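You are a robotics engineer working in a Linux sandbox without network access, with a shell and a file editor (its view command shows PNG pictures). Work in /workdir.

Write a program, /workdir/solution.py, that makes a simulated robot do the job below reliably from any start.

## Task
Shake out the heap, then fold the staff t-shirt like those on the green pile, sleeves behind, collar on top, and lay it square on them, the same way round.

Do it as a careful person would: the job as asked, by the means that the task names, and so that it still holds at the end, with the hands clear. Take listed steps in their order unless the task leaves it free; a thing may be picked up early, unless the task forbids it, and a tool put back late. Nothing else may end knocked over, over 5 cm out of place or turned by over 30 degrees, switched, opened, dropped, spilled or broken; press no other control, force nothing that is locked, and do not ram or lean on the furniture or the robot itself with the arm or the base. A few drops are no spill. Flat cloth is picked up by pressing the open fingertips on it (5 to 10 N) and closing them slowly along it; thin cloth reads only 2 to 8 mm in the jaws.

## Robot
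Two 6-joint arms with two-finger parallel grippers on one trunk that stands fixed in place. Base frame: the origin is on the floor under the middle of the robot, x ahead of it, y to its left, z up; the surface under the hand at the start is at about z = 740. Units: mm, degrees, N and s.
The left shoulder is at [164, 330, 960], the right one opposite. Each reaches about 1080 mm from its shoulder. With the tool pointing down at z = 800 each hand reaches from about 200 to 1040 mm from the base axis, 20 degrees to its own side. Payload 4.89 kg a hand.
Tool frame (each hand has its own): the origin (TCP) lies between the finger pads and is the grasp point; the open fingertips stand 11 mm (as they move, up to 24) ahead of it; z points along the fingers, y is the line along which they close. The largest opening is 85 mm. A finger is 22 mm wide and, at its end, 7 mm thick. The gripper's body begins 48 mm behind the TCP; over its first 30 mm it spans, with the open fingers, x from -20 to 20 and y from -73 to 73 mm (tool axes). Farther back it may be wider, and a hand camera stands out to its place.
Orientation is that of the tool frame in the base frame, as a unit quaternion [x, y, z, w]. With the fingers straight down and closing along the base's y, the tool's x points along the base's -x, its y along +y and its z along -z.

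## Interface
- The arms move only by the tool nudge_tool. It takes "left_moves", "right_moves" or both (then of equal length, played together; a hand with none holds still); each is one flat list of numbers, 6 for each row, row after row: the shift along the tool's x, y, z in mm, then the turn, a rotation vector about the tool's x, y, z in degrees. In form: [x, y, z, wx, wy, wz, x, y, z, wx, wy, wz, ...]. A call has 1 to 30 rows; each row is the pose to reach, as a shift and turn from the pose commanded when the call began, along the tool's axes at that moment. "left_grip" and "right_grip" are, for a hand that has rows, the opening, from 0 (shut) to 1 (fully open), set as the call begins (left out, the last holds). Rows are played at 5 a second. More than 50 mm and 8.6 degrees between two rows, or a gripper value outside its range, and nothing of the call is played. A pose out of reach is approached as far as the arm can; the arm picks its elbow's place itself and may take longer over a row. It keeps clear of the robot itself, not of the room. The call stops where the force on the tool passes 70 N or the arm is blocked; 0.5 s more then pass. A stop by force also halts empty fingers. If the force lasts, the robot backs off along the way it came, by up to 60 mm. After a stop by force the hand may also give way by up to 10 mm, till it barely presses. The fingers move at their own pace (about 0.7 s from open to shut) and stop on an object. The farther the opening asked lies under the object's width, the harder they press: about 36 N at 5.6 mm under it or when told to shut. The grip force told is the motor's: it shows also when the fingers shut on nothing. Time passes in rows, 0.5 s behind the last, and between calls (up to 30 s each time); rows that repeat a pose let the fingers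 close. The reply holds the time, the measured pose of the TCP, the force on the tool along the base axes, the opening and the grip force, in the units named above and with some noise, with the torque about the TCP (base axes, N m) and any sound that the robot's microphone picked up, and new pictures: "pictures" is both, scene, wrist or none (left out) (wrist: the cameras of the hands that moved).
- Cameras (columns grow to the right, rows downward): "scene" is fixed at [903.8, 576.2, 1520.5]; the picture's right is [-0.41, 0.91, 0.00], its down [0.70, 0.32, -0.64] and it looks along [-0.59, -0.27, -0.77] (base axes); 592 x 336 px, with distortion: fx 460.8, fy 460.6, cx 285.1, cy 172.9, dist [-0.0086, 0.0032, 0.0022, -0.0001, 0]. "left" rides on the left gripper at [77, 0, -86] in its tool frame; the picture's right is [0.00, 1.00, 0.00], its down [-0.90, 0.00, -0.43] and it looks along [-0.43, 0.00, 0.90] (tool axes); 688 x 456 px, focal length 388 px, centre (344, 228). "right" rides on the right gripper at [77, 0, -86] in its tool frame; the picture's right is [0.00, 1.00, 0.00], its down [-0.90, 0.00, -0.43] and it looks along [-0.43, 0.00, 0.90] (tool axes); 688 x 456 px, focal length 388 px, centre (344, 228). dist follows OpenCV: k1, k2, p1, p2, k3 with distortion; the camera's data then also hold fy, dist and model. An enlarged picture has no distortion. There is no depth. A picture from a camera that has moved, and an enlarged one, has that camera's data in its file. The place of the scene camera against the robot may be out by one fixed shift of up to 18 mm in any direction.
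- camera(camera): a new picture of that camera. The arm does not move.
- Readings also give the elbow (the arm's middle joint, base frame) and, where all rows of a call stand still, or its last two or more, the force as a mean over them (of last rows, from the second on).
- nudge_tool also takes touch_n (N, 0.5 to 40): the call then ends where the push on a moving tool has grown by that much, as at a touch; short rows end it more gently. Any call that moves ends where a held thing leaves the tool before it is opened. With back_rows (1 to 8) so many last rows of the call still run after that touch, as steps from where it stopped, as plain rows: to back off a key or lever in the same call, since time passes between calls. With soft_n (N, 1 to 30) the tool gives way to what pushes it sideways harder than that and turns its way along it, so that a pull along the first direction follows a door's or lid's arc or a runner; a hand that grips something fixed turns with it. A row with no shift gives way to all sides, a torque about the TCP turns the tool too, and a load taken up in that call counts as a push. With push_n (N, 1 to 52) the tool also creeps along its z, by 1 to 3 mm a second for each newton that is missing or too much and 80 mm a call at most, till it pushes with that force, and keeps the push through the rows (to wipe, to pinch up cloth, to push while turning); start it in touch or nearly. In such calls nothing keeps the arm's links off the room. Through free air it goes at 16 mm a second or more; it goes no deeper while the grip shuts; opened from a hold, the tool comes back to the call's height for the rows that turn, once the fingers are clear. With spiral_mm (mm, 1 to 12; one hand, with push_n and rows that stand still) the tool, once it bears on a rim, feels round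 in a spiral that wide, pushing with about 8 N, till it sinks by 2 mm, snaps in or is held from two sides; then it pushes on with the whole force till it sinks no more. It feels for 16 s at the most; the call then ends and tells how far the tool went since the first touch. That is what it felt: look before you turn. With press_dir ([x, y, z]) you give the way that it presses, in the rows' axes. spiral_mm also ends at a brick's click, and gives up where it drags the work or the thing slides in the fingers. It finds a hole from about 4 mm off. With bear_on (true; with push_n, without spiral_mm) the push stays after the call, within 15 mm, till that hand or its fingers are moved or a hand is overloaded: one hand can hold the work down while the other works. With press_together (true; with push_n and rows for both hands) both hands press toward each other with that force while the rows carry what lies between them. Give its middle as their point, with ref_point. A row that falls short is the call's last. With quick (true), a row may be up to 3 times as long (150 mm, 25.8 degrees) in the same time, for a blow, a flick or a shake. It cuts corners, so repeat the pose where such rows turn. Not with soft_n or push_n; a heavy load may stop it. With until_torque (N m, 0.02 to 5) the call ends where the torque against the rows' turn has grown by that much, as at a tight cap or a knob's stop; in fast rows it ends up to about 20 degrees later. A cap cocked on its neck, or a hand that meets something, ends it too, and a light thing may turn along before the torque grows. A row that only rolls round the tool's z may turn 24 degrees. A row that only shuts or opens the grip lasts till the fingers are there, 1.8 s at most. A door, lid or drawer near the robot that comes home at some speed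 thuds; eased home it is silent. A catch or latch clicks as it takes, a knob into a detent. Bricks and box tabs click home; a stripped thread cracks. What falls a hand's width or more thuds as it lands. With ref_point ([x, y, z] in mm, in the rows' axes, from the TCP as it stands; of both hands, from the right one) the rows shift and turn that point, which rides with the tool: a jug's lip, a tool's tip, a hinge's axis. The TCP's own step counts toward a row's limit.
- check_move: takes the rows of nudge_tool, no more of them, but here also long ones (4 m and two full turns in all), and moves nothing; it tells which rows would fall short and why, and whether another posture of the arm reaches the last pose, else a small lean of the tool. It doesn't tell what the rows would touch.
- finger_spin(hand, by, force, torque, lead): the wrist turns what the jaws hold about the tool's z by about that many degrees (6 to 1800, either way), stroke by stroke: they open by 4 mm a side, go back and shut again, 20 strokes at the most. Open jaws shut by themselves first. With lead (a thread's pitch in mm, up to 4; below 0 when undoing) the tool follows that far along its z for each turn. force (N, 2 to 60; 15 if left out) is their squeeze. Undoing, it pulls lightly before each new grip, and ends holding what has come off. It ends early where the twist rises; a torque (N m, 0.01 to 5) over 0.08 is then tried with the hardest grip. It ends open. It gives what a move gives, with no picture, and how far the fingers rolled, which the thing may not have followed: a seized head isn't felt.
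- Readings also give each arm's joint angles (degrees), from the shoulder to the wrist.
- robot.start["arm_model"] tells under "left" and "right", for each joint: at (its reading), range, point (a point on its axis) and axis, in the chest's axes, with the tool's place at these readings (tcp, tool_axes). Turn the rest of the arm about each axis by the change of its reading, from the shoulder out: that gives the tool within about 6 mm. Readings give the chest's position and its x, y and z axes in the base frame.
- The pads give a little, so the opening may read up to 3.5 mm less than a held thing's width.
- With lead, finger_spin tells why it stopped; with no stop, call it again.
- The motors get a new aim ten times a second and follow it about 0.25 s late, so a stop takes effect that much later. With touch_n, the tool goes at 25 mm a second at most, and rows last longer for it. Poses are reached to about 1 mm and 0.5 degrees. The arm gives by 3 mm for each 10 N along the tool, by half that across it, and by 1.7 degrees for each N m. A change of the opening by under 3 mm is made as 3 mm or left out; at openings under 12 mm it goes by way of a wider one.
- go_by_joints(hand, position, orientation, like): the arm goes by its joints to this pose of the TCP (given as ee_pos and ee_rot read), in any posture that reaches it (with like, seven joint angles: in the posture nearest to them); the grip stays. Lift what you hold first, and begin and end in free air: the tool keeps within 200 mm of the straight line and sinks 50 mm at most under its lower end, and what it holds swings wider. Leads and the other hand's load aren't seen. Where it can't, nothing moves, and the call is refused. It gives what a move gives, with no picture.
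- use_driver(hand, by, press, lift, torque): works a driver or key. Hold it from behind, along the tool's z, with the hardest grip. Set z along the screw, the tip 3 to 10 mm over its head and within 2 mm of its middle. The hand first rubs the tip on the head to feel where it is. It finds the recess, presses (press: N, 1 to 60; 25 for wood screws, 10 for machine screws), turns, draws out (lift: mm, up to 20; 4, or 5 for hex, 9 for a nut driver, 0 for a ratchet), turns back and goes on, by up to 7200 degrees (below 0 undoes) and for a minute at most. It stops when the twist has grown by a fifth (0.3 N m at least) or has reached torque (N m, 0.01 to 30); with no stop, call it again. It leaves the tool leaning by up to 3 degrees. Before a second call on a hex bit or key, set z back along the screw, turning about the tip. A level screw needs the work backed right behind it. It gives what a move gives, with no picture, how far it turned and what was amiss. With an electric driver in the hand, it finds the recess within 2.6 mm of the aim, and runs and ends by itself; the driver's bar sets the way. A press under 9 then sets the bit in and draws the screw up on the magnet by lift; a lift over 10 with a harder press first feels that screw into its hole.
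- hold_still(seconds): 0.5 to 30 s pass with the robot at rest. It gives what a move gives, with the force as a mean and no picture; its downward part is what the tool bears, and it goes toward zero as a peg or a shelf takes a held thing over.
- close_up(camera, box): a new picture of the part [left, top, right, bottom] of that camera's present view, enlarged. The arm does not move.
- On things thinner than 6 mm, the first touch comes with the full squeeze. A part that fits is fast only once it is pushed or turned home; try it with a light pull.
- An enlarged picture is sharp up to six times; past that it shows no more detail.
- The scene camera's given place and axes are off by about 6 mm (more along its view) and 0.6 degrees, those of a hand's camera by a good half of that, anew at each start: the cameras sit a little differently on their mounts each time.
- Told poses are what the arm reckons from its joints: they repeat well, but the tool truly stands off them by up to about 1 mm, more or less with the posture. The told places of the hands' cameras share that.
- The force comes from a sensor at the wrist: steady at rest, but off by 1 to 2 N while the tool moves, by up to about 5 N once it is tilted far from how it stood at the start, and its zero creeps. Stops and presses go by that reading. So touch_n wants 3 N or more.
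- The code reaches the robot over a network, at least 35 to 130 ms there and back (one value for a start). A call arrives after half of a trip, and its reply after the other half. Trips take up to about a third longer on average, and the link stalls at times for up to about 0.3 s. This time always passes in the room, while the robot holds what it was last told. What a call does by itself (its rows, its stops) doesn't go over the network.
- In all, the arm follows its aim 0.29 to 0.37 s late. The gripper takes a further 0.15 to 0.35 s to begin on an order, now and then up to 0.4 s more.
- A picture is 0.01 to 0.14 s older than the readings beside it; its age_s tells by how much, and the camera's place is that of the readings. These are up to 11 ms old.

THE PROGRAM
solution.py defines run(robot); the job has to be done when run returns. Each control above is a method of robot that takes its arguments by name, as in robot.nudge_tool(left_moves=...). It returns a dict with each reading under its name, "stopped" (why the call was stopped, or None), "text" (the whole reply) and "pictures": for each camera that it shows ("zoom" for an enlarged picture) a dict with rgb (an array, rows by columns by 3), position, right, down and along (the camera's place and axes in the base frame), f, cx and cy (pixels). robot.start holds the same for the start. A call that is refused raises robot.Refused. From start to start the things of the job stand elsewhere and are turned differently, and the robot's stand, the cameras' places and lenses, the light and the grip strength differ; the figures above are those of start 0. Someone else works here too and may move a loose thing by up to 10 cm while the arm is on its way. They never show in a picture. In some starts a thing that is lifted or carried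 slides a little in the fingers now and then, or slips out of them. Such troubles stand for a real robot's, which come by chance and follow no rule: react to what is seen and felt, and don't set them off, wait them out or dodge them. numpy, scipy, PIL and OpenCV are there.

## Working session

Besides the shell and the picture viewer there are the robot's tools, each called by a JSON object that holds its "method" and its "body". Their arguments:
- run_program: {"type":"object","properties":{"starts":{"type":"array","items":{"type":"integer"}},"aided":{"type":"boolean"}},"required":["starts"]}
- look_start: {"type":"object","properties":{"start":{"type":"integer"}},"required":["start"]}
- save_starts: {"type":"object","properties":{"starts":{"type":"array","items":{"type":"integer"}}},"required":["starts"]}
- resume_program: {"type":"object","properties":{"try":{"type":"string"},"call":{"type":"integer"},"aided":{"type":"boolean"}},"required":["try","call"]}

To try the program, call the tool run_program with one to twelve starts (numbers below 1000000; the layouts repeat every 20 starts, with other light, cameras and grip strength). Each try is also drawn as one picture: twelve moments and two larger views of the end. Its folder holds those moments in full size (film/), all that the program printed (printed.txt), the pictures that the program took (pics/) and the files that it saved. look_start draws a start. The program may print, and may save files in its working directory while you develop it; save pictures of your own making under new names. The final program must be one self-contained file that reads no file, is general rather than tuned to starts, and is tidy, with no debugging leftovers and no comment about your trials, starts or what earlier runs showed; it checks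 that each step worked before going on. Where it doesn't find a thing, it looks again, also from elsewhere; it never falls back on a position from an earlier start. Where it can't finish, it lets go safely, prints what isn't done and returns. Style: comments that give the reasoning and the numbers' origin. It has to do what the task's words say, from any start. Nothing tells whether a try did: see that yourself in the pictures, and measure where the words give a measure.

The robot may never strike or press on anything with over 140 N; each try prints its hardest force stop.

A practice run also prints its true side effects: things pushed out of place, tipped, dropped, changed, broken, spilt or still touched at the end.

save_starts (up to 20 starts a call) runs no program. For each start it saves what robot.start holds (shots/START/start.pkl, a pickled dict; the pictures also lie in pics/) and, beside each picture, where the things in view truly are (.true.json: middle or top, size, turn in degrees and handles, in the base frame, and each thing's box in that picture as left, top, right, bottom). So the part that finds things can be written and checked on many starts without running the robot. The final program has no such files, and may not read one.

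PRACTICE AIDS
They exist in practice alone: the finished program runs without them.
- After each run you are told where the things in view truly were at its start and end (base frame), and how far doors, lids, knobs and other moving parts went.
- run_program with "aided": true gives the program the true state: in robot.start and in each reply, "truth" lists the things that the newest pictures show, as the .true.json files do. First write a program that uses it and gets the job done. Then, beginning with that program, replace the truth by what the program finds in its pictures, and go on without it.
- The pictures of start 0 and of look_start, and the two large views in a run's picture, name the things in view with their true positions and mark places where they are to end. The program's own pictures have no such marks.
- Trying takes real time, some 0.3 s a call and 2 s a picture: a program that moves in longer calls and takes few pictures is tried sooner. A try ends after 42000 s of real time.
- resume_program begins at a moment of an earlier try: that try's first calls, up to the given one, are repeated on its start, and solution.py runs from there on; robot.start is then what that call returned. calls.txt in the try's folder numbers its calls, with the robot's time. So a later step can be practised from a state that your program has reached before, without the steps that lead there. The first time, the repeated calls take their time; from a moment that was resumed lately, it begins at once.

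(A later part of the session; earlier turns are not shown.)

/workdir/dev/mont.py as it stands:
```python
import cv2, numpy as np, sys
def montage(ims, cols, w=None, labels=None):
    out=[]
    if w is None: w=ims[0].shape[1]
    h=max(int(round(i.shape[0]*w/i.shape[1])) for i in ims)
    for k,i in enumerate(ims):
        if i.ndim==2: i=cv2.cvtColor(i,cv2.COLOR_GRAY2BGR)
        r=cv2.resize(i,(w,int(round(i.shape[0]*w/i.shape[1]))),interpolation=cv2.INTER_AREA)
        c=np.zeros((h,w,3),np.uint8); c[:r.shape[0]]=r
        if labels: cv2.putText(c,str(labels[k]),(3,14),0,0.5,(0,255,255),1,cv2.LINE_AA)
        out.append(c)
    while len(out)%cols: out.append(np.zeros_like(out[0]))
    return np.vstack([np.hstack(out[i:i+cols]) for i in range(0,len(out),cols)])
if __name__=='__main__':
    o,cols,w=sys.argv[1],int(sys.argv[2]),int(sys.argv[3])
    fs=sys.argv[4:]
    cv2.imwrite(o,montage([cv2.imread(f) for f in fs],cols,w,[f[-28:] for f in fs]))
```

```bash
cd /workdir; sed -n 1,250p dev/p3_job.py
```

```text
# ------------------------------------------------------------------------------ the job
# The folded size lies between the pile's outline (275 by 348 mm) and its bulk (286 by 372 mm).
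FOLDED_LENGTH, FOLDED_HALF = 358.0, 140.0
OPENING = 42.0          # a narrower pinch raises too small a ridge on a single layer
PINCH_REACH = 990.0     # from the base axis, with the tool pitched by 30 degrees
LAY_REACH = 1025.0      # the same where the tool may lean freely
TUNE = dict(touch=62.0, dip=(300.0, 290.0), via=(215.0, 228.0), end=10.0, low=16.0, taut=10.0, shake=False)


class Job:
    def __init__(self, robot):
        self.arms = Arms(robot)
        self.turns = {hand: np.zeros(3) for hand in HANDS}  # how each hand camera sits askew, degrees
        self.edge = None            # x of the table's near edge
        self.pile = None            # pose of the pile's top shirt
        self.top = TABLE + 38       # its height; a first guess of two shirts, measured in calibrate
        self.tub_side = None        # y of the tub's left rim
        self.grasp = None           # (bearing from the right hand to the left, their yaws) at the last pinch
        self.steps = []             # the names of the steps done so far

    # -------------------------------------------------------------------------- looking
    def view(self, hand):
        return View(self.arms.picture(hand), self.turns[hand])

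    def look_from(self, yaws=(0, 0), **places):
        """Opens the hands, takes them to these places with the cameras almost upright, and views."""
        way = {hand: (place, yaw, -8 * along(yaw)) for hand, yaw in zip(HANDS, yaws) if (place := places.get(hand)) is not None}
        self.arms.move(way, dict(way, rows=1), grip={hand: 85 for hand in way})
        self.arms.take_readings(way)
        return [self.view(hand) for hand in way]

    @property
    def side(self):
        """y of the pile's left edge; the free table begins there."""
        return self.pile.world([(u, v) for u in (-143, 143) for v in (30, 350)])[:, 1].max()

    def pile_corners(self, margin):
        return np.array([at(self.pile.world((u, v)), z) for u in (-140 - margin, 140 + margin)
                         for v in (-margin, 354 + margin) for z in (TABLE, self.top)])

    def find_pile(self, views):
        """The pile is the print with a folded shirt's outline round it. Keeps the last pose if hidden."""
        chart, best = Map(views, self.top), 650     # mm of its 1200 mm outline that must match
        chart.cloth[:int(to_cell((self.edge, 0))[0]) - 10] = False
        for cup, way in chart.prints():
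            rim, normals = chart.rim(chart.cloth)
            pose = PILE.refine(PILE.from_print(cup, way), rim, normals, cup)
            if 8 * len(PILE.matched(pose, rim, normals)) > best:
                self.pile, best = pose, 8 * len(PILE.matched(pose, rim, normals))
        return best > 650

    def find_tub(self, views):
        """The tub behind the pile is 100 mm high, and its rim much lighter than the table."""
        red = cv2.GaussianBlur(Map(views, TABLE + 100).rgb[..., 0], (0, 0), 1)
        places = to_mm(np.moveaxis(np.indices(GRID), 0, -1)) - (self.edge, self.side)
        rim = blobs((red > 1.17) & (red - cv2.blur(red, (41, 41)) > 0.08) & (np.abs(places[..., 0] - 480) < 100)
                    & (np.abs(places[..., 1] + 130) < 330), 1500)
        self.tub_side = points(rim[0])[:, 1].max() if rim else self.side + 70   # unseen: give it ample room
        self.set_solids()

    def set_solids(self):
        far, pile = 3000.0, self.pile_corners(0)
        self.arms.solids = [(np.array(low), np.array(high)) for low, high in (
            ((self.edge, -far, 0), (far, far, TABLE)),
            (pile.min(0), pile.max(0)),
            ((self.edge + 410, -far, 0), (far, self.tub_side, TABLE + 100)),
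            ((self.edge + 700, -far, 0), (far, far, far)),      # the wall behind the table
            ((self.edge - 100, -far, 0), (far, self.side - 580, far)))]    # the wall at its right end

    def survey(self):
        """Finds the table's edge, the pile and the tub, if need be from several places."""
        for dx, dy in ((0, 0), (-60, -130), (70, 110), (0, -220)):
            views = self.look_from(left=(470 + dx, 480 + dy, 1320), right=(480 + dx, -100 + dy, 1290))
            self.edge = near_edge(views)
            if self.edge and self.find_pile(views):
                self.find_tub(views)
                if self.calibrate():
                    return
        raise Setback("the green pile was not found")

    def calibrate(self):
        """Both cameras view the pile's cup, then again turned about: what is askew in a camera turns
        with it, so the sightings give that and the pile's height."""
        cup, sightings = self.pile.world(PILE.cup), []
        for yaws in ((0, 0), (-160, 150)):
            places = {hand: at(cup + 15 * along(yaw) + (0, y), 1225) for hand, yaw, y in zip(HANDS, yaws, (250, -150))}
            for hand, view in zip(HANDS, self.look_from(yaws, **places)):
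                seen = [place for place, _ in Map([view], self.top).prints() if norm(place - cup) < 25]
                if seen:
                    sightings.append((HANDS.index(hand), view, unit(view.axes @ (at(seen[0], self.top) - view.position))))

        def misses(x):      # in tenths of a degree; a camera is seldom askew by over 0.4 degrees
            out = [x[3:] / 0.4]
            for k, view, ray in sightings:
                turned = Rot.from_rotvec(x[3 + 3 * k:6 + 3 * k], degrees=True).apply(view.axes @ (x[:3] - view.position))
                out.append(np.degrees(unit(turned) - ray) * 10)
            return np.concatenate(out)

        if len(sightings) < 3:
            return False
        result = optimize.least_squares(misses, np.append(at(cup, self.top), np.zeros(6)))
        if result.cost > 15:
            return False
        self.top = result.x[2]
        for k, hand in enumerate(HANDS):
            self.turns[hand] = self.turns[hand] + result.x[3 + 3 * k:6 + 3 * k]
        return True

    def look(self):
        """The shirt on the table. The fingers hide the far corners of each picture, so three overlap."""
        x, z = self.edge + 110, 1240
        views = self.look_from(left=(x, self.side + 700, z), right=(x, self.side - 150, z))
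        self.find_pile(views[1:])
        self.find_tub(views[1:])
        for places in ((370, 90), (850, 530, 230)):
            for y in places:
                views += self.look_from(left=(x, self.side + y, z))
            if shirt := self.shirt_in(views):
                return shirt
        raise Setback("the shirt is not on the table")

    def shirt_in(self, views):
        chart = Map(views, TABLE + 5, self.pile_corners(12))
        on_table = chart.cloth.copy()
        on_table[:int(to_cell((self.edge, 0))[0])] = False
        found = blobs(on_table, 8000)
        return Shirt(chart, found[0], self.edge) if found else None

    # -------------------------------------------------------------------------- pinching and carrying
    def parked(self, hand):
        return at((self.edge + 90, self.side + (750 if hand == "left" else -260)), 1220), 0.0

    def pinch_poses(self, grips, turn=0.0, ends=None, level=TABLE):
        """Poses for grips {hand: (place, bearing to close along, degrees of slack in that)}, or None.
        Only a pitch along the fingers' width lets both tips touch. The wrists must have room to
        turn on by turn degrees on the way to their ends."""
        arms, options, pitches = self.arms, {}, np.arange(-44, 45, 4)
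        for hand in HANDS:
            if hand not in grips:
                tip, yaw = arms.now[hand][:2] if hand in arms.holding() else self.parked(hand)
                options[hand] = arms.free_options(hand, tip, yaw, arms.now[hand][2])
                continue
            place, closing, slack = grips[hand]
            options[hand] = []
            for off, half in itertools.product(range(-slack, slack + 1, 15), (-180, 0, 180)):
                yaw = wrap(closing - 90 + off, 180) + half
                # Both fingertips (7 by 22 mm) have to land on the table.
                room = np.abs(along(yaw)) @ (11, OPENING / 2 + 7) + 3
                shift = max(self.edge + room - place[0], 0)
                later = abs(yaw + turn - heading(hand, (ends or {}).get(hand, place)))
                cost = 0.4 * abs(off) + max(abs(off) - 45, 0) + 2 * shift + 0.04 * abs(yaw - arms.now[hand][1]) + 4 * max(later - 150, 0)
                options[hand] += arms.options(hand, at(place + (shift, 0), level + 15), yaw,
                                              pitches[:, None] * along(yaw), cost + np.abs(pitches) + 2 * np.maximum(np.abs(pitches) - 32, 0))
        poses, fault = best_pair(options)
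        return poses if fault < 4 else None

    def pinch(self, poses, hands, level=TABLE):
        """Presses the open fingertips on the cloth, closes them along it, and lifts a little."""
        arms = self.arms

        def above(height, upright=False, **pace):
            way = {}
            for hand in hands:
                tip, yaw, lean = poses[hand]
                # The open tips stand 2 mm short of the shut ones; a pitched finger meets with its corner.
                tip = at(tip, level + height - 2.5 + 11 * np.sin(np.radians(norm(lean))))
                way[hand] = (tip, yaw) if upright else (tip, yaw, lean)
            return dict(way, **pace)

        arms.move(dict(poses, **above(130, upright=True)), above(40, speed=400), above(40), grip={hand: OPENING for hand in hands})
        arms.take_readings(hands)
        arms.move(above(12, speed=150), above(0, speed=40))
        # The rows that bob by 3 mm let the fingers shut without the call waiting on them.
        arms.move(above(3, rows=2), above(0, rows=2), above(3, rows=2), above(40, speed=120), grip={hand: 0 for hand in hands})
        if not set(hands) <= set(arms.holding()):
            raise Setback("a pinch came up empty")
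        self.grasp = (bearing(arms.tip("left") - arms.tip("right")), {hand: arms.now[hand][1] for hand in HANDS})

    def release(self, opening=40):
        hands = self.arms.holding()
        now = {hand: self.arms.now[hand] for hand in hands}
        rise = [{hand: (tip + height * UP, yaw, lean)[:n] for hand, (tip, yaw, lean) in now.items()}
                for height, n in ((2, 3), (20, 3), (100, 2))]
        self.arms.move(dict(rise[0], rows=2), dict(rise[1], speed=50), dict(rise[2], speed=250),
                       grip={hand: opening for hand in hands})

    def line(self, middle, way, span, z, grasp=None, **pace):
        """A way point for both hands, span apart along a bearing; the tools turn with that line."""
        first, yaws = grasp or self.grasp
        return dict({hand: (at(middle + sign * span / 2 * along(way), z), yaws[hand] + way - first)
                     for hand, sign in zip(HANDS, (1, -1))}, **dict({"speed": 450}, **pace))

    def held_line(self):
        left, right = (self.arms.tip(hand)[:2] for hand in HANDS)
        return (left + right) / 2, norm(left - right)

    def hang(self, right_y, height, stretch=None):
        """Lifts what both hands hold and hangs it in front of the table's edge. The span grows by
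        stretch or, where the cloth between the hands is of unknown length, till it pulls."""
        start, span = self.held_line()
        first = 90 + wrap(self.grasp[0] - 90)
        self.grasp = (first, self.grasp[1])
        span += stretch or 0
        middle = np.array([self.edge - 45, right_y + span / 2 + (0 if stretch else 20)])
        ways = [self.line(start + share * (middle - start), first + turned * (90 - first), span, TABLE + z)
                for share, turned, z in ((0.15, 0.1, 0.55 * height), (0.6, 0.75, height + 20), (1, 1, height))]
        self.arms.move(*ways)
        if not stretch:
            self.arms.move(self.line(middle, 90, span + 150, TABLE + height, speed=20), touch_n=3.5)
        self.note("hang")

    def drag(self, right_end, way, low):
        """Draws the hanging cloth over the table's edge, which smooths it, and lets go."""
        start, span = self.held_line()
        end = right_end + span / 2 * along(way)
        start = np.array([start[0], end[1]])
        near = start + 105 / (end[0] - start[0]) * (end - start)
        self.arms.move(self.line(start, 90, span, TABLE + min(200, 0.35 * (end[0] - start[0]))),
                       self.line(near, 90 + 0.2 * (way - 90), span, TABLE + low + 50, speed=300),
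                       self.line(end - (20, 0), way, span, TABLE + low + 20, speed=300),
                       self.line(end, way, span, TABLE + low, speed=100))
        self.note("laid")
        self.release(30 if low < 12 else 40)

    def right_end(self, x, y, reach):
        """The right hand's goal this far from the edge and the pile, kept clear of the tub and in reach."""
        y = max(self.side + y, self.tub_side + 75)
        return np.array([min(self.edge + x, BASE["right"][0] + np.sqrt(reach ** 2 - (y - BASE["right"][1]) ** 2)), y])

    # -------------------------------------------------------------------------- the steps
    def draw_out(self, shake):
        """Hangs the shirt from the left hand and draws it out along the table. Its lowest corner
        trails last; returns the grip for that, and its distance from the hand."""
        arms, yaw = self.arms, self.arms.now["left"][1]
        top = at((self.edge + 130, self.side + 70), TABLE + 830)     # the shirt's diagonal is 790 mm
        end = at((self.edge + 430, min(self.side + 900, 1030)), TABLE + 60)
        ways = [dict(left=(at((arms.tip("left") + top) / 2, TABLE + 480), yaw), right=self.parked("right")), dict(left=(top, 0))]
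        if shake:
            ways += [dict(left=(top - drop * UP, 0), speed=700) for drop in (110, 110, 0, 0) * 2]
        arms.move(*ways)
        eye = at((self.edge + 130, self.side + 110), 1180)
        arms.move(dict(left=(top + 0.5 * (end - top), 0), speed=480), dict(left=(end, 0), right=(eye, 65), speed=480))
        chart = Map([self.view("right")], TABLE + 5, self.pile_corners(12))
        found = blobs(chart.cloth, 4000)
        if not found:
            raise Setback("the shirt's tail was not seen")
        cloth = points(found[0])
        cloth = cloth[cloth[:, 0] > self.edge]
```

```bash
cd /workdir; sed -n 250,470p dev/p3_job.py; cat dev/tail.py dev/variants.py
```

```text
        cloth = cloth[cloth[:, 0] > self.edge]
        tail = grip_at(cloth, cloth[np.argmax(distances(cloth, end[:2]))])
        self.note("tail", chart, tail[0])
        return tail, norm(at(tail[0], TABLE) - end)

    def shake_out(self, shirt):
        """Works from any tip to two opposite corners, and lays the shirt folded along that diagonal."""
        sleeves = [shirt.sleeve_grip(side) for side in (1, -1)] if shirt.known else []
        grips = [grip for grip in sleeves if grip] + shirt.tips()
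        skip = self.steps[-3:].count("setback")     # after a miss, try another tip
        for needed in (650, 600, 560, 0):           # mm; the diagonal less two insets and some slack
            poses = next(filter(None, (self.pinch_poses({"left": (*grip, 75)}) for grip in grips[skip:] + grips)), None)
            if not poses:
                raise Setback("no tip of the shirt is in reach")
            self.pinch(poses, ["left"])
            tail, length = self.draw_out(shake=needed == 650)
            poses = length > needed and self.pinch_poses({"right": (*tail, 75)}, turn=90 - bearing(self.arms.tip("left")[:2] - tail[0]))
            if poses:
                break
            self.release()
            grips, skip = [tail], 0
        else:
            raise Setback("the shirt's tail is out of the right hand's reach")
        self.pinch(poses, ["right"])
        end = self.right_end(460, 60, PINCH_REACH)
        self.hang(end[1], 500)      # the larger half is 460 mm deep
        self.drag(end, 84, 30)

    def side_grips(self, shirt):
        """Poses for a sleeve in the left hand and the hem corner under it in the right, and the
        bearing at which that line leaves the hem square to the table's edge."""
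        for side in sorted((1, -1), key=lambda side: -shirt.found((side * 200, 0), (side * 400, 700))):
            sleeve, hem = shirt.sleeve_grip(side), shirt.hem_grip(side)
            if sleeve and hem and shirt.found((side * 200, 280), (side * 290, 660)) >= 120:
                turn = wrap(90 - bearing(sleeve[0] - hem[0]))
                poses = abs(turn) < 130 and self.pinch_poses({"left": (*sleeve, 75), "right": (*hem, 75)}, turn)
                if poses:
                    across, down = np.abs(shirt.pose.own(sleeve[0])) - (HEM - 17)
                    return poses, 90 - np.degrees(np.arctan2(across, -down))
        return None

    def lay_by_side(self, poses, way):
        """Hung by one side the shirt falls open; it is laid along the table, hem to the right."""
        self.pinch(poses, HANDS)
        end = self.right_end(470, 60, PINCH_REACH)
        self.hang(end[1], 680)      # it is 730 mm from cuff to cuff
        self.drag(end, way, 25)

    def hem_grips(self, shirt):
        """Poses for the hem's corners, in the hands that bring the print to face the robot."""
        if not (shirt.face_down or shirt.face_up and shirt.spread > 0.8):
            return None
        left, right = (shirt.hem_grip(side * (1 if shirt.face_up else -1)) for side in (-1, 1))
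        if not (left and right) or norm(left[0] - right[0]) < 300:
            return None
        turn = wrap(90 - bearing(left[0] - right[0]))
        return abs(turn) < 130 and self.pinch_poses({"left": (*left, 75), "right": (*right, 75)}, turn)

    def lay_by_hem(self, poses):
        """Lays the shirt print up with its hem far; the collar may hang over the table's edge."""
        self.pinch(poses, HANDS)
        end = self.right_end(560, 100, LAY_REACH + 15)
        self.hang(end[1], 640)
        self.drag(end, 90, 25)

    def waist_grips(self, shirt):
        """Poses for the two ends of the line where the shirt is to be folded across, if it lies fit for that."""
        if not (shirt.face_up and shirt.covers(215, 150, 600) > 0.97):
            return None
        v = FOLDED_LENGTH + 4       # the fold's bend takes up that much
        sides = [shirt.edge_line((side, 0), [(side * 200, v - 60), (side * 290, v + 60)]) for side in (-1, 1)]
        if not all(sides) or min(side[0] for side in sides) < 222:
            return None
        # The word runs along the knit, so it tells the line even where the cloth lies sheared.
        pose = SHIRT.from_print(shirt.printed.world(SHIRT.cup), shirt.printed.way + 0.4 * wrap(shirt.pose.way - shirt.printed.way))
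        middle = pose.own(shirt.pose.world((0, v)))[0]
        left, right = (pose.world((middle + side * (found[0] - 17), v)) for side, found in zip((-1, 1), sides))
        return abs(wrap(pose.way)) < 60 and self.pinch_poses({"left": (left, pose.way, 0), "right": (right, pose.way, 0)}, -wrap(pose.way))

    def fold_hem_under(self, poses):
        """Hung by the waist and drawn over the edge, the shirt lands on its own lower half."""
        self.pinch(poses, HANDS)
        end = self.right_end(375, 140, LAY_REACH)
        self.hang(end[1], 380, stretch=TUNE["taut"])
        self.drag(end, 90, 10)

    def packet(self, shirt):
        """The pose and length of a shirt with its hem folded under, if that fold is good."""
        fold = shirt.face_up and shirt.edge_line((0, 1), [(-200, 300), (200, 420)])
        if not fold:
            return None
        pose = SHIRT.from_print(shirt.pose.world(SHIRT.cup), shirt.pose.way + fold[1] / 2)
        own = pose.own(shirt.cloth)
        collar = own[np.abs(own[:, 0]) < FOLDED_HALF, 1].min()
        self.say("packet: length %.0f, collar %.0f, skew %.1f, waviness %.1f" % (fold[0] - collar, collar, fold[1], fold[2]))
        if abs(fold[0] - collar - FOLDED_LENGTH) > 22 or abs(fold[1]) > 5 or shirt.covers(FOLDED_HALF + 60, 80, 320) < 0.98:
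            return None
        return pose, collar, fold[0]

    def lay_on_pile(self, pose, collar, fold):
        """Lifts the packet by the line of one side fold, so that this sleeve hangs behind. The other
        sleeve is set down first, and the body is laid back over it: that makes the second side fold."""
        arms, plans = self.arms, []
        side = 1 if pose.axes[0][1] < 0 else -1     # the side that both arms reach
        rows = np.array([88.0, fold - 14])          # 88: inside the hem, so that the pinch takes both layers
        places = pose.world([(side * (FOLDED_HALF + 7), v) for v in rows])  # 7: half of the fold's bend
        span = rows[1] - rows[0] + TUNE["taut"]
        centre = self.pile.world((side * FOLDED_HALF, 171 + rows.mean() - (collar + fold) / 2))
        inward = -side * self.pile.axes[0]
        for order in (1, -1):                       # either hand may take the collar's end
            left, right = places[::order]
            first = 90 + wrap(bearing(left - right) - 90)
            last = 90 + wrap(self.pile.way + 90 + 90 * order - 90)
            poses = self.pinch_poses({"left": (left, first + 90, 30), "right": (right, first + 90, 30)},
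                                     last - first, {hand: centre + 280 * inward for hand in HANDS})
            if not poses:
                continue
            grasp, start = (first, {hand: poses[hand][1] for hand in HANDS}), places.mean(0)

            def over(inset, height, **pace):
                return self.line(centre + inset * inward, last, span, self.top + height, grasp, **pace)

            hang = centre + TUNE["touch"] * inward
            carry = [self.line(start + share * (hang - start), first + turned * (last - first), span, self.top + z, grasp)
                     for share, turned, z in ((0.1, 0.06, 260), (0.35, 0.2, 540), (0.6, 0.5, 540), (1, 0.83, 530))]
            carry += [over(TUNE["touch"], 520)]
            if TUNE["shake"]:
                carry += [over(TUNE["touch"], z, speed=600) for z in (600, 600, 520, 520) * 2]
            carry += [over(TUNE["touch"], 520, rows=4)]
            dip = [over(TUNE["touch"], 498, speed=200), over(*TUNE["dip"], speed=250)]
            lay = [over(*TUNE["via"], speed=250), over(TUNE["end"], 42, speed=200), over(TUNE["end"], TUNE["low"], speed=100)]
            planned, fault = arms.plan(carry + dip + lay, poses)
            leaning = np.mean([norm(row[hand][2]) for row in planned[-15:] for hand in HANDS])
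            plans.append((3 * fault + leaning + sum(norm(poses[hand][2]) for hand in HANDS) / 4, order, poses, carry, dip, lay))
            self.say("order %d fault %.0f leaning %.0f" % (order, fault, leaning))
        if not plans:
            raise Setback("the packet is out of reach")
        _, _, poses, carry, dip, lay = min(plans)
        self.pinch(poses, HANDS)
        arms.move(*carry)
        self.note("hang")
        arms.move(*dip)
        self.note("dip")
        arms.move(*lay)
        self.note("laid")
        self.release(30)

    def inspect(self):
        centre = self.pile.world((0, 171))
        views = self.look_from(left=at(centre + (-50, 400), 1230), right=at(centre + (-50, 0), 1230))
        self.note("final", Map(views[1:], self.top + 20))
        return True

    def recover(self):
        """Puts what is still held down on the free part of the table."""
        arms = self.arms
        held = arms.holding()
        if len(held) == 2:
            arms.move(dict(right=(arms.tip("right") + 2 * UP, arms.now["right"][1]), rows=3), grip={"right": 40})
        hand = held[0] if held else None
        up = {h: (at(arms.tip(h), max(arms.tip(h)[2], TABLE + (560 if h == hand else 300))), arms.now[h][1]) for h in HANDS}
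        arms.move(dict(up, speed=350))
        if hand:
            y = self.side + (450 if hand == "left" else 190)
            idle = {h: self.parked(h) for h in HANDS if h != hand}
            arms.move(dict(idle, **{hand: (at((self.edge + 250, y), TABLE + 750), 0)}),
                      {hand: (at((self.edge + 330, y + (300 if hand == "left" else 0)), TABLE + 80), 0), "speed": 400})
            self.release()

    def step(self):
        """Looks, and does the latest step that the shirt lies fit for. Returns that step's name."""
        shirt = self.look()
        self.note("look", shirt.chart, shirt=shirt)
        recent = self.steps[-3:]
        if "fold_hem_under" in recent and "lay_on_pile" not in recent and (packet := self.packet(shirt)):
            self.lay_on_pile(*packet)
            return "lay_on_pile"
        if shirt.known:
            if poses := self.waist_grips(shirt):
                self.fold_hem_under(poses)
                return "fold_hem_under"
            if recent.count("lay_by_hem") < 2 and (poses := self.hem_grips(shirt)):
                self.lay_by_hem(poses)
                return "lay_by_hem"
            if recent.count("lay_by_side") < 2 and (grips := self.side_grips(shirt)):
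                self.lay_by_side(*grips)
                return "lay_by_side"
        self.shake_out(shirt)
        return "shake_out"

    def work(self):
        self.survey()
        while len(self.steps) < 30:
            try:
                self.steps.append(self.step())
                self.say("done: " + self.steps[-1])
                if self.steps[-1] == "lay_on_pile" and self.inspect():
                    return True
            except Setback as setback:
                self.say("Setback: %s" % setback)
                self.steps.append("setback")
                try:
                    self.recover()
                except Setback as another:
                    self.say("Setback: %s" % another)
        return False

    def say(self, text):
        print(text)

    def note(self, *what, **more):
        pass


def run(robot):
    Job(robot).work()


# ================================================================ development only
import os, sys, time, pickle, traceback
class TimeUp(Exception): pass
class Spy:
    def __init__(s,robot):
        s.r=robot; s.start=robot.start; s.Refused=robot.Refused; s.out=open('log.txt','w'); s.t0=time.time(); s.n=0; s.log=[]; s.t=0; s.truth=None; s.limit=1e9
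    def nudge_tool(s,**k):
        if s.t>s.limit: raise TimeUp()
        l=s.r.nudge_tool(**k); s.n+=1; s.t=l['t']
        names=[f.name for f in traceback.extract_stack()[-4:-2]]
        n=len(k.get('left_moves',k.get('right_moves')))//6
        def lean(h): return round(np.degrees(np.arccos(np.clip(-Rot.from_quat(l[h+'_ee_rot']).apply(UP)[2],-1,1))))
        print(f"[{s.n} {names[-1]} {n}] t={l['t']:.1f} real={time.time()-s.t0:.0f}",*[f"{h[0]}:{np.round(l[h+'_ee_pos']).astype(int).tolist()} L{lean(h)} F{l[h+'_force']} w{l[h+'_grip_width']}" for h in HANDS],file=s.out,flush=True)
        ex=[x for x in l['text'].split('\n') if x and not x.startswith(('left_','right_','chest','t:','stops so')) and 'joints allow' not in x]
        if ex or l['stopped']: print('    ',l['stopped'],ex,file=s.out,flush=True)
        return l
    def camera(s,camera,tag=''):
        r=s.r.camera(camera=camera); s.n+=1
        for t in r.get('truth') or []:
            if 'staff' in t['name']: s.truth=t
        p=dict(r['pictures'][camera]); s.log.append((tag,camera,s.n,{k:v for k,v in p.items() if k!='rgb'},cv2.imencode('.png',p['rgb'])[1],r.get('truth'))); return r
class DevJob(Job):
    def __init__(s,spy):
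        super().__init__(spy); s.spy=spy; s.k=0; s.states=[]
    def say(s,text): print(text); print('  '+text,file=s.spy.out,flush=True)
    def save(s): pickle.dump((s.spy.log,s.states),open('log.pkl','wb'))
    def note(s,tag,chart=None,mark=None,shirt=None):
        spy=s.spy
        s.states.append(dict(tag=tag,n=spy.n,edge=s.edge,top=s.top,pile=(s.pile.neck,s.pile.way),turns=dict(s.turns),tub=s.tub_side,steps=list(s.steps),now=dict(s.arms.now),tune=dict(TUNE)))
        if chart is None:
            for c in (('scene',) if tag!='laid' else ())+tuple(HANDS if len(s.steps) and s.steps[-1] in('lay_by_hem','fold_hem_under') else ()): spy.camera(c,tag)
            return
        marks=[]; lines=[(s.pile.world(PILE.corners),(255,128,0))]; dots=[]
        if tag=='final': spy.camera('scene',tag)
        t=spy.truth
        if t:
            print('   truth',{k:t[k] for k in t if k not in('name','box')},file=spy.out,flush=True)
            marks+=[(q,'HHSSN'[k]+str(k)) for k,q in enumerate(t['own_corners']+[t['neck']])]
        if mark is not None: marks.append((mark,'tail'))
        if shirt is not None:
            ps=shirt.pose; lines.append((ps.world(SHIRT.corners),(0,0,255))); dots=ps.world(shirt.matched)
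            s.say(f"look: edge {s.edge:.0f} pile {s.pile.world((0,170)).round()} {s.pile.way:.1f} top {s.top:.0f} tub {s.tub_side-s.side:.0f}; shirt {ps.neck.round()} way {ps.way:.1f} matched {8*len(shirt.matched)} spill {shirt.spill:.0f} spread {shirt.spread:.2f} up {shirt.face_up} down {shirt.face_down} known {shirt.known}")
        s.k+=1; cv2.imwrite(f'v{s.k:02d}_{tag}.png',show(sys.modules.get(__name__) or NS,chart,marks,lines,dots,box=(s.edge-60,s.edge+720,s.side-340,s.side+1000))); s.save()
class NS:
    to_cell=staticmethod(to_cell)
def run(robot):
    spy=Spy(robot); spy.limit=LIMIT; job=DevJob(spy)
    try: seed=int(os.getcwd().split('start')[-1])
    except ValueError: seed=0
    TUNE.update(VARIANTS[seed%len(VARIANTS)]); job.say(str(TUNE))
    try: job.work()
    except TimeUp: job.say('time up')
    except Exception: job.say(traceback.format_exc())
    finally: job.say(f'turns {job.turns}'); job.save()
LIMIT=235
VARIANTS=[dict(),dict(shake=True),dict(dip=(335.,300.),touch=55.)]
```

{"method": "resume_program", "body": {"try": "014_start119", "call": 84, "aided": true}}

```text
start 119: the program ran to its end; ended at 133 s after 9 calls; force stops 0; side effects: staff tee is still touched; picture: runs/015_start119/film.png
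truly, at the start (base frame, mm): green staff t-shirt middle [557.0, 312.0, 784.0], its own corners (two of the hem, then the upper outer ends) [[463.0, 304.0, 744.0], [568.0, 331.0, 742.0], [476.0, 187.0, 752.0], [488.0, 372.0, 741.0]], the middle of its top edge [666.0, 281.0, 745.0], 12% lying open; folded green t-shirt middle [527.0, -170.0, 769.0], turned -89.0 degrees; folded green t-shirt middle [533.0, -178.0, 749.0], turned -92.0 degrees
truly, at the end (base frame, mm): green staff t-shirt middle [542.0, 328.0, 838.0], its own corners (two of the hem, then the upper outer ends) [[449.0, 186.0, 862.0], [465.0, 455.0, 863.0], [480.0, 499.0, 760.0], [506.0, 179.0, 775.0]], the middle of its top edge [445.0, 334.0, 927.0], 23% lying open; folded green t-shirt middle [527.0, -170.0, 769.0], turned -89.0 degrees; folded green t-shirt middle [533.0, -178.0, 749.0], turned -92.0 degrees
trial(85,push=8)
on: l z755.1 F7.2 w85.6 r z754.4 F3.8 w85.2
shut: l z770.0 F7.8 w7.2 r z768.1 F6.6 w6.4
up: l z800.4 F-1.0 w6.4 r z799.9 F0.0 w6.4
high: l z960.5 F-0.6 w6.0 r z959.5 F-1.8 w6.4
hem corners (right, left) [[449.0, 186.0, 862.0], [466.0, 455.0, 863.0]]
```

```bash
cd /workdir; cat dev/queue.txt; echo; ls runs/015_start119 runs/015_start119/pics; cat runs/015_start119/log.txt; ls runs | tail -3
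```

```text
trial(64)
trial(85,stages=(72,58,44,30))
trial(85,push=8,edge=True,v=64,shift=18)
trial(42,depth=6)
runs/015_start119:
calls.txt
film
film.png
log.txt
pics
printed.txt
solution.py

runs/015_start119/pics:
110_left.json
110_left.png
111_right.json
111_right.png
113_left.json
113_left.png
114_right.json
114_right.png
[1 trial 8] t=124.0 real=4 l:[434, 484, 790] L0 F[0.1, 0.6, 0.5] w85.2 r:[435, 189, 789] L0 F[0.0, 0.6, 0.3] w85.2
[2 trial 3] t=125.2 real=21 l:[436, 485, 755] L0 F[0.0, 0.7, 7.2] w85.6 r:[435, 191, 754] L0 F[1.3, -0.1, 3.8] w85.2
  on: l z755.1 F7.2 w85.6 r z754.4 F3.8 w85.2
[3 <module> 6] t=129.9 real=170 l:[436, 481, 770] L1 F[0.6, -12.2, 7.8] w7.2 r:[436, 196, 768] L1 F[0.1, 13.2, 6.6] w6.4
  shut: l z770.0 F7.8 w7.2 r z768.1 F6.6 w6.4
[4 trial 2] t=131.0 real=208 l:[435, 483, 800] L0 F[0.2, -15.9, -1.0] w6.4 r:[435, 192, 800] L0 F[1.3, 16.0, 0.0] w6.4
  up: l z800.4 F-1.0 w6.4 r z799.9 F0.0 w6.4
[7 trial 4] t=132.7 real=259 l:[506, 484, 960] L0 F[-0.3, -15.4, -0.6] w6.0 r:[504, 193, 960] L0 F[1.1, 15.3, -1.8] w6.4
  high: l z960.5 F-0.6 w6.0 r z959.5 F-1.8 w6.4
014_start117
014_start119
015_start119
```

View /workdir/runs/015_start119/film.png

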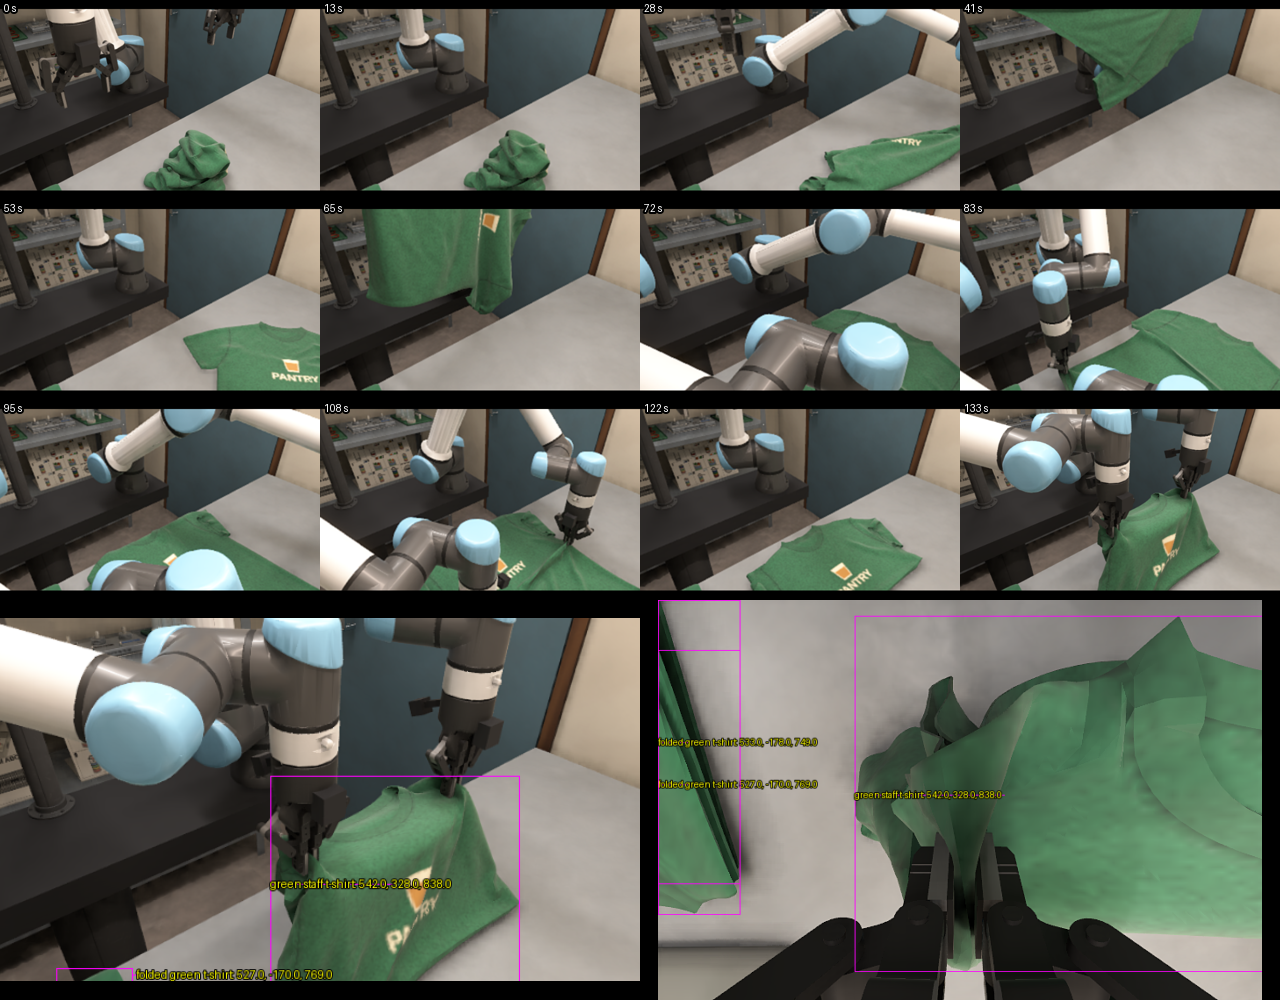

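{"method": "resume_program", "body": {"try": "014_start119", "call": 84, "aided": true}}

```text
start 119: the program ran to its end; ended at 129 s after 3 calls; force stops 1, the hardest at 130 N; side effects: staff tee is still touched; picture: runs/016_start119/film.png
truly, at the start (base frame, mm): green staff t-shirt middle [557.0, 312.0, 784.0], its own corners (two of the hem, then the upper outer ends) [[463.0, 304.0, 744.0], [568.0, 331.0, 742.0], [476.0, 187.0, 752.0], [488.0, 372.0, 741.0]], the middle of its top edge [666.0, 281.0, 745.0], 12% lying open; folded green t-shirt middle [527.0, -170.0, 769.0], turned -89.0 degrees; folded green t-shirt middle [533.0, -178.0, 749.0], turned -92.0 degrees
truly, at the end (base frame, mm): green staff t-shirt middle [538.0, 339.0, 747.0], its own corners (two of the hem, then the upper outer ends) [[395.0, 131.0, 751.0], [406.0, 542.0, 752.0], [475.0, 580.0, 769.0], [453.0, 52.0, 742.0]], the middle of its top edge [372.0, 345.0, 747.0], 47% lying open; folded green t-shirt middle [527.0, -170.0, 769.0], turned -89.0 degrees; folded green t-shirt middle [533.0, -178.0, 749.0], turned -92.0 degrees
trial(64)
on: l z761.6 F12.5 w65.6 r z761.2 F7.9 w64.8
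Traceback (most recent call last):
  File "solution.py", line 1101, in run
    try: exec(lines[0],scope)
         ~~~~^^^^^^^^^^^^^^^^
  File "<string>", line 1, in <module>
  File "<string>", line 20, in trial
  File "solution.py", line 233, in move
    raise Setback("a move was cut short: %s" % (stopped or "out of reach"))
<run_path>.Setback: a move was cut short: stopped in row 3 (left hand): the force on the tool passed its limit at 130 N (the readings are from after the stop); the commanded pose is now the measured one
```

{"method": "resume_program", "body": {"try": "014_start119", "call": 84, "aided": true}}

```text
start 119: the program ran to its end; ended at 141 s after 12 calls; force stops 0; side effects: staff tee is still touched; picture: runs/017_start119/film.png
truly, at the start (base frame, mm): green staff t-shirt middle [557.0, 312.0, 784.0], its own corners (two of the hem, then the upper outer ends) [[463.0, 304.0, 744.0], [568.0, 331.0, 742.0], [476.0, 187.0, 752.0], [488.0, 372.0, 741.0]], the middle of its top edge [666.0, 281.0, 745.0], 12% lying open; folded green t-shirt middle [527.0, -170.0, 769.0], turned -89.0 degrees; folded green t-shirt middle [533.0, -178.0, 749.0], turned -92.0 degrees
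truly, at the end (base frame, mm): green staff t-shirt middle [540.0, 351.0, 841.0], its own corners (two of the hem, then the upper outer ends) [[461.0, 229.0, 845.0], [469.0, 481.0, 882.0], [509.0, 475.0, 764.0], [502.0, 233.0, 787.0]], the middle of its top edge [443.0, 346.0, 927.0], 24% lying open; folded green t-shirt middle [527.0, -170.0, 769.0], turned -89.0 degrees; folded green t-shirt middle [533.0, -178.0, 749.0], turned -92.0 degrees
trial(85,stages=(72,58,44,30))
on: l z754.8 F12.0 w85.6 r z753.9 F9.0 w85.6
at 72: l z759.4 F12.5 w72.8 r z759.1 F8.4 w72.0
at 58: l z763.0 F13.0 w59.2 r z762.8 F6.7 w58.0
at 44: l z765.9 F12.5 w46.0 r z765.7 F7.9 w42.8
at 30: l z767.4 F15.4 w29.6 r z767.1 F9.4 w30.0
up: l z803.0 F-1.0 w6.4 r z804.4 F-0.2 w7.2
high: l z962.7 F-1.0 w6.4 r z963.4 F-0.8 w7.6
hem corners (right, left) [[460.0, 230.0, 845.0], [468.0, 481.0, 882.0]]
```

{"method": "resume_program", "body": {"try": "014_start119", "call": 84, "aided": true}}

```text
start 119: the program ran to its end; ended at 132 s after 9 calls; force stops 1, the hardest at 70 N; side effects: staff tee is still touched; picture: runs/018_start119/film.png
truly, at the start (base frame, mm): green staff t-shirt middle [557.0, 312.0, 784.0], its own corners (two of the hem, then the upper outer ends) [[463.0, 304.0, 744.0], [568.0, 331.0, 742.0], [476.0, 187.0, 752.0], [488.0, 372.0, 741.0]], the middle of its top edge [666.0, 281.0, 745.0], 12% lying open; folded green t-shirt middle [527.0, -170.0, 769.0], turned -89.0 degrees; folded green t-shirt middle [533.0, -178.0, 749.0], turned -92.0 degrees
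truly, at the end (base frame, mm): green staff t-shirt middle [503.0, 336.0, 833.0], its own corners (two of the hem, then the upper outer ends) [[450.0, 185.0, 933.0], [466.0, 492.0, 933.0], [401.0, 526.0, 791.0], [409.0, 157.0, 809.0]], the middle of its top edge [453.0, 346.0, 927.0], 23% lying open; folded green t-shirt middle [527.0, -170.0, 769.0], turned -89.0 degrees
trial(85,push=8,edge=True,v=64,shift=18)
on: l z754.7 F5.0 w85.6 r z754.1 F3.8 w85.6
shut: l z767.8 F12.9 w8.4 r z766.9 F11.0 w9.6 STOP stopped in row 6 (left hand): the force on the tool passed its limit at 70 N (the readings are from after the stop); the commanded pose is now the measured one
up: l z799.6 F-0.7 w6.0 r z800.0 F-0.1 w6.4
high: l z959.8 F-0.9 w6.0 r z959.8 F-0.9 w6.0
hem corners (right, left) [[450.0, 185.0, 932.0], [467.0, 491.0, 933.0]]
```

{"method": "resume_program", "body": {"try": "014_start119", "call": 84, "aided": true}}

```text
start 119: the program ran to its end; ended at 128 s after 3 calls; force stops 1, the hardest at 133 N; side effects: staff tee is still touched; picture: runs/019_start119/film.png
truly, at the start (base frame, mm): green staff t-shirt middle [557.0, 312.0, 784.0], its own corners (two of the hem, then the upper outer ends) [[463.0, 304.0, 744.0], [568.0, 331.0, 742.0], [476.0, 187.0, 752.0], [488.0, 372.0, 741.0]], the middle of its top edge [666.0, 281.0, 745.0], 12% lying open; folded green t-shirt middle [527.0, -170.0, 769.0], turned -89.0 degrees; folded green t-shirt middle [533.0, -178.0, 749.0], turned -92.0 degrees
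truly, at the end (base frame, mm): green staff t-shirt middle [541.0, 337.0, 746.0], its own corners (two of the hem, then the upper outer ends) [[394.0, 115.0, 742.0], [400.0, 551.0, 751.0], [483.0, 592.0, 769.0], [459.0, 61.0, 744.0]], the middle of its top edge [371.0, 343.0, 742.0], 50% lying open; folded green t-shirt middle [527.0, -170.0, 769.0], turned -89.0 degrees; folded green t-shirt middle [533.0, -178.0, 749.0], turned -92.0 degrees
trial(42,depth=6)
on: l z763.9 F30.6 w45.6 r z765.0 F19.0 w43.6
Traceback (most recent call last):
  File "solution.py", line 1101, in run
    try: exec(lines[0],scope)
         ~~~~^^^^^^^^^^^^^^^^
  File "<string>", line 1, in <module>
  File "<string>", line 20, in trial
  File "solution.py", line 233, in move
    raise Setback("a move was cut short: %s" % (stopped or "out of reach"))
<run_path>.Setback: a move was cut short: stopped in row 1 (left hand): the force on the tool passed its limit at 133 N (the readings are from after the stop); the commanded pose is now the measured one
```

```bash
cd /workdir; for r in runs/01[6-9]_start119; do cat $r/log.txt; done
```

```text
[1 trial 8] t=124.8 real=11 l:[432, 484, 797] L0 F[0.9, 0.3, -0.1] w64.3 r:[436, 189, 796] L0 F[0.2, 0.2, 0.7] w64.3
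[2 trial 3] t=126.1 real=51 l:[436, 485, 762] L0 F[-0.8, 0.5, 12.5] w65.6 r:[435, 191, 761] L0 F[-0.2, -1.1, 7.9] w64.8
  on: l z761.6 F12.5 w65.6 r z761.2 F7.9 w64.8
[3 trial 8] t=128.9 real=203 l:[436, 481, 769] L1 F[-1.3, -6.4, 6.4] w6.4 r:[437, 198, 768] L1 F[0.7, 6.3, 2.0] w6.0
     stopped in row 3 (left hand): the force on the tool passed its limit at 130 N (the readings are from after the stop); the commanded pose is now the measured one ['stopped in row 3 (left hand): the force on the tool passed its limit at 130 N (the readings are from after the stop); the commanded pose is now the measured one']
[1 trial 8] t=124.0 real=6 l:[434, 484, 790] L0 F[0.1, 0.6, 0.5] w85.2 r:[435, 189, 789] L0 F[0.0, 0.6, 0.3] w85.2
[2 trial 3] t=125.2 real=30 l:[436, 485, 755] L0 F[-0.8, 0.9, 12.0] w85.6 r:[436, 191, 754] L0 F[-0.8, -1.8, 9.0] w85.6
  on: l z754.8 F12.0 w85.6 r z753.9 F9.0 w85.6
[3 trial 2] t=127.0 real=81 l:[436, 485, 759] L0 F[0.5, -1.8, 12.5] w72.8 r:[436, 192, 759] L0 F[0.6, 0.2, 8.4] w72.0
  at 72: l z759.4 F12.5 w72.8 r z759.1 F8.4 w72.0
[4 trial 2] t=128.8 real=144 l:[436, 485, 763] L0 F[0.0, -1.1, 13.0] w59.2 r:[436, 192, 763] L0 F[1.1, 1.8, 6.7] w58.0
  at 58: l z763.0 F13.0 w59.2 r z762.8 F6.7 w58.0
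[5 trial 2] t=130.4 real=200 l:[436, 484, 766] L0 F[0.0, -1.7, 12.5] w46.0 r:[436, 193, 766] L0 F[0.9, 4.1, 7.9] w42.8
  at 44: l z765.9 F12.5 w46.0 r z765.7 F7.9 w42.8
[6 trial 2] t=132.3 real=278 l:[437, 484, 767] L0 F[0.2, -5.0, 15.4] w29.6 r:[436, 193, 767] L1 F[-0.3, 2.9, 9.4] w30.0
  at 30: l z767.4 F15.4 w29.6 r z767.1 F9.4 w30.0
[7 trial 8] t=139.4 real=536 l:[435, 482, 803] L0 F[0.8, -8.1, -1.0] w6.4 r:[435, 194, 804] L1 F[0.9, 8.9, -0.2] w7.2
  up: l z803.0 F-1.0 w6.4 r z804.4 F-0.2 w7.2
[10 trial 4] t=141.1 real=596 l:[506, 484, 963] L1 F[0.0, -9.8, -1.0] w6.4 r:[504, 192, 963] L1 F[1.1, 11.0, -0.8] w7.6
  high: l z962.7 F-1.0 w6.4 r z963.4 F-0.8 w7.6
[1 trial 8] t=124.9 real=8 l:[409, 484, 790] L0 F[0.6, 0.4, 0.0] w85.2 r:[412, 190, 789] L0 F[0.3, 0.7, 0.5] w85.2
[2 trial 3] t=126.2 real=27 l:[412, 485, 755] L0 F[1.4, -0.7, 5.0] w85.6 r:[412, 191, 754] L0 F[0.8, 1.5, 3.8] w85.6
  on: l z754.7 F5.0 w85.6 r z754.1 F3.8 w85.6
[3 <module> 6] t=129.5 real=131 l:[429, 486, 768] L1 F[-2.7, -0.1, 12.9] w8.4 r:[431, 192, 767] L1 F[-0.9, -0.2, 11.0] w9.6
     stopped in row 6 (left hand): the force on the tool passed its limit at 70 N (the readings are from after the stop); the commanded pose is now the measured one ['stopped in row 6 (left hand): the force on the tool passed its limit at 70 N (the readings are from after the stop); the commanded pose is now the measured one']
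  shut: l z767.8 F12.9 w8.4 r z766.9 F11.0 w9.6 STOP stopped in row 6 (left hand): the force on the tool passed its limit at 70 N (the readings are from after the stop); the commanded pose is now the measured one
[4 trial 2] t=130.6 real=181 l:[430, 485, 800] L0 F[0.6, 0.2, -0.7] w6.0 r:[428, 191, 800] L0 F[1.0, 0.0, -0.1] w6.4
  up: l z799.6 F-0.7 w6.0 r z800.0 F-0.1 w6.4
[7 trial 4] t=132.3 real=237 l:[482, 486, 960] L0 F[0.8, 0.0, -0.9] w6.0 r:[482, 189, 960] L0 F[0.5, 1.2, -0.9] w6.0
  high: l z959.8 F-0.9 w6.0 r z959.8 F-0.9 w6.0
[1 trial 8] t=124.8 real=8 l:[433, 484, 796] L0 F[0.8, 0.9, -0.2] w42.0 r:[436, 189, 794] L0 F[0.3, 0.4, 0.6] w42.0
[2 trial 3] t=126.8 real=50 l:[437, 485, 764] L1 F[-3.5, -2.7, 30.6] w45.6 r:[435, 192, 765] L0 F[-1.0, -1.4, 19.0] w43.6
  on: l z763.9 F30.6 w45.6 r z765.0 F19.0 w43.6
[3 trial 8] t=128.5 real=95 l:[438, 485, 768] L0 F[2.4, -2.2, 4.5] w4.8 r:[436, 193, 768] L1 F[0.7, 1.2, 3.2] w14.8
     stopped in row 1 (left hand): the force on the tool passed its limit at 133 N (the readings are from after the stop); the commanded pose is now the measured one ['stopped in row 1 (left hand): the force on the tool passed its limit at 133 N (the readings are from after the stop); the commanded pose is now the measured one']
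```

```bash
cd /workdir; cat dev/queue.txt; python dev/mont.py /tmp/m.png 4 480 runs/015_start119/pics/*.png runs/017_start119/pics/*.png runs/018_start119/pics/*.png; ls runs/017_start119/pics runs/018_start119/pics | grep png
```

```text
114_left.png
115_right.png
117_left.png
118_right.png
110_left.png
111_right.png
113_left.png
114_right.png
```

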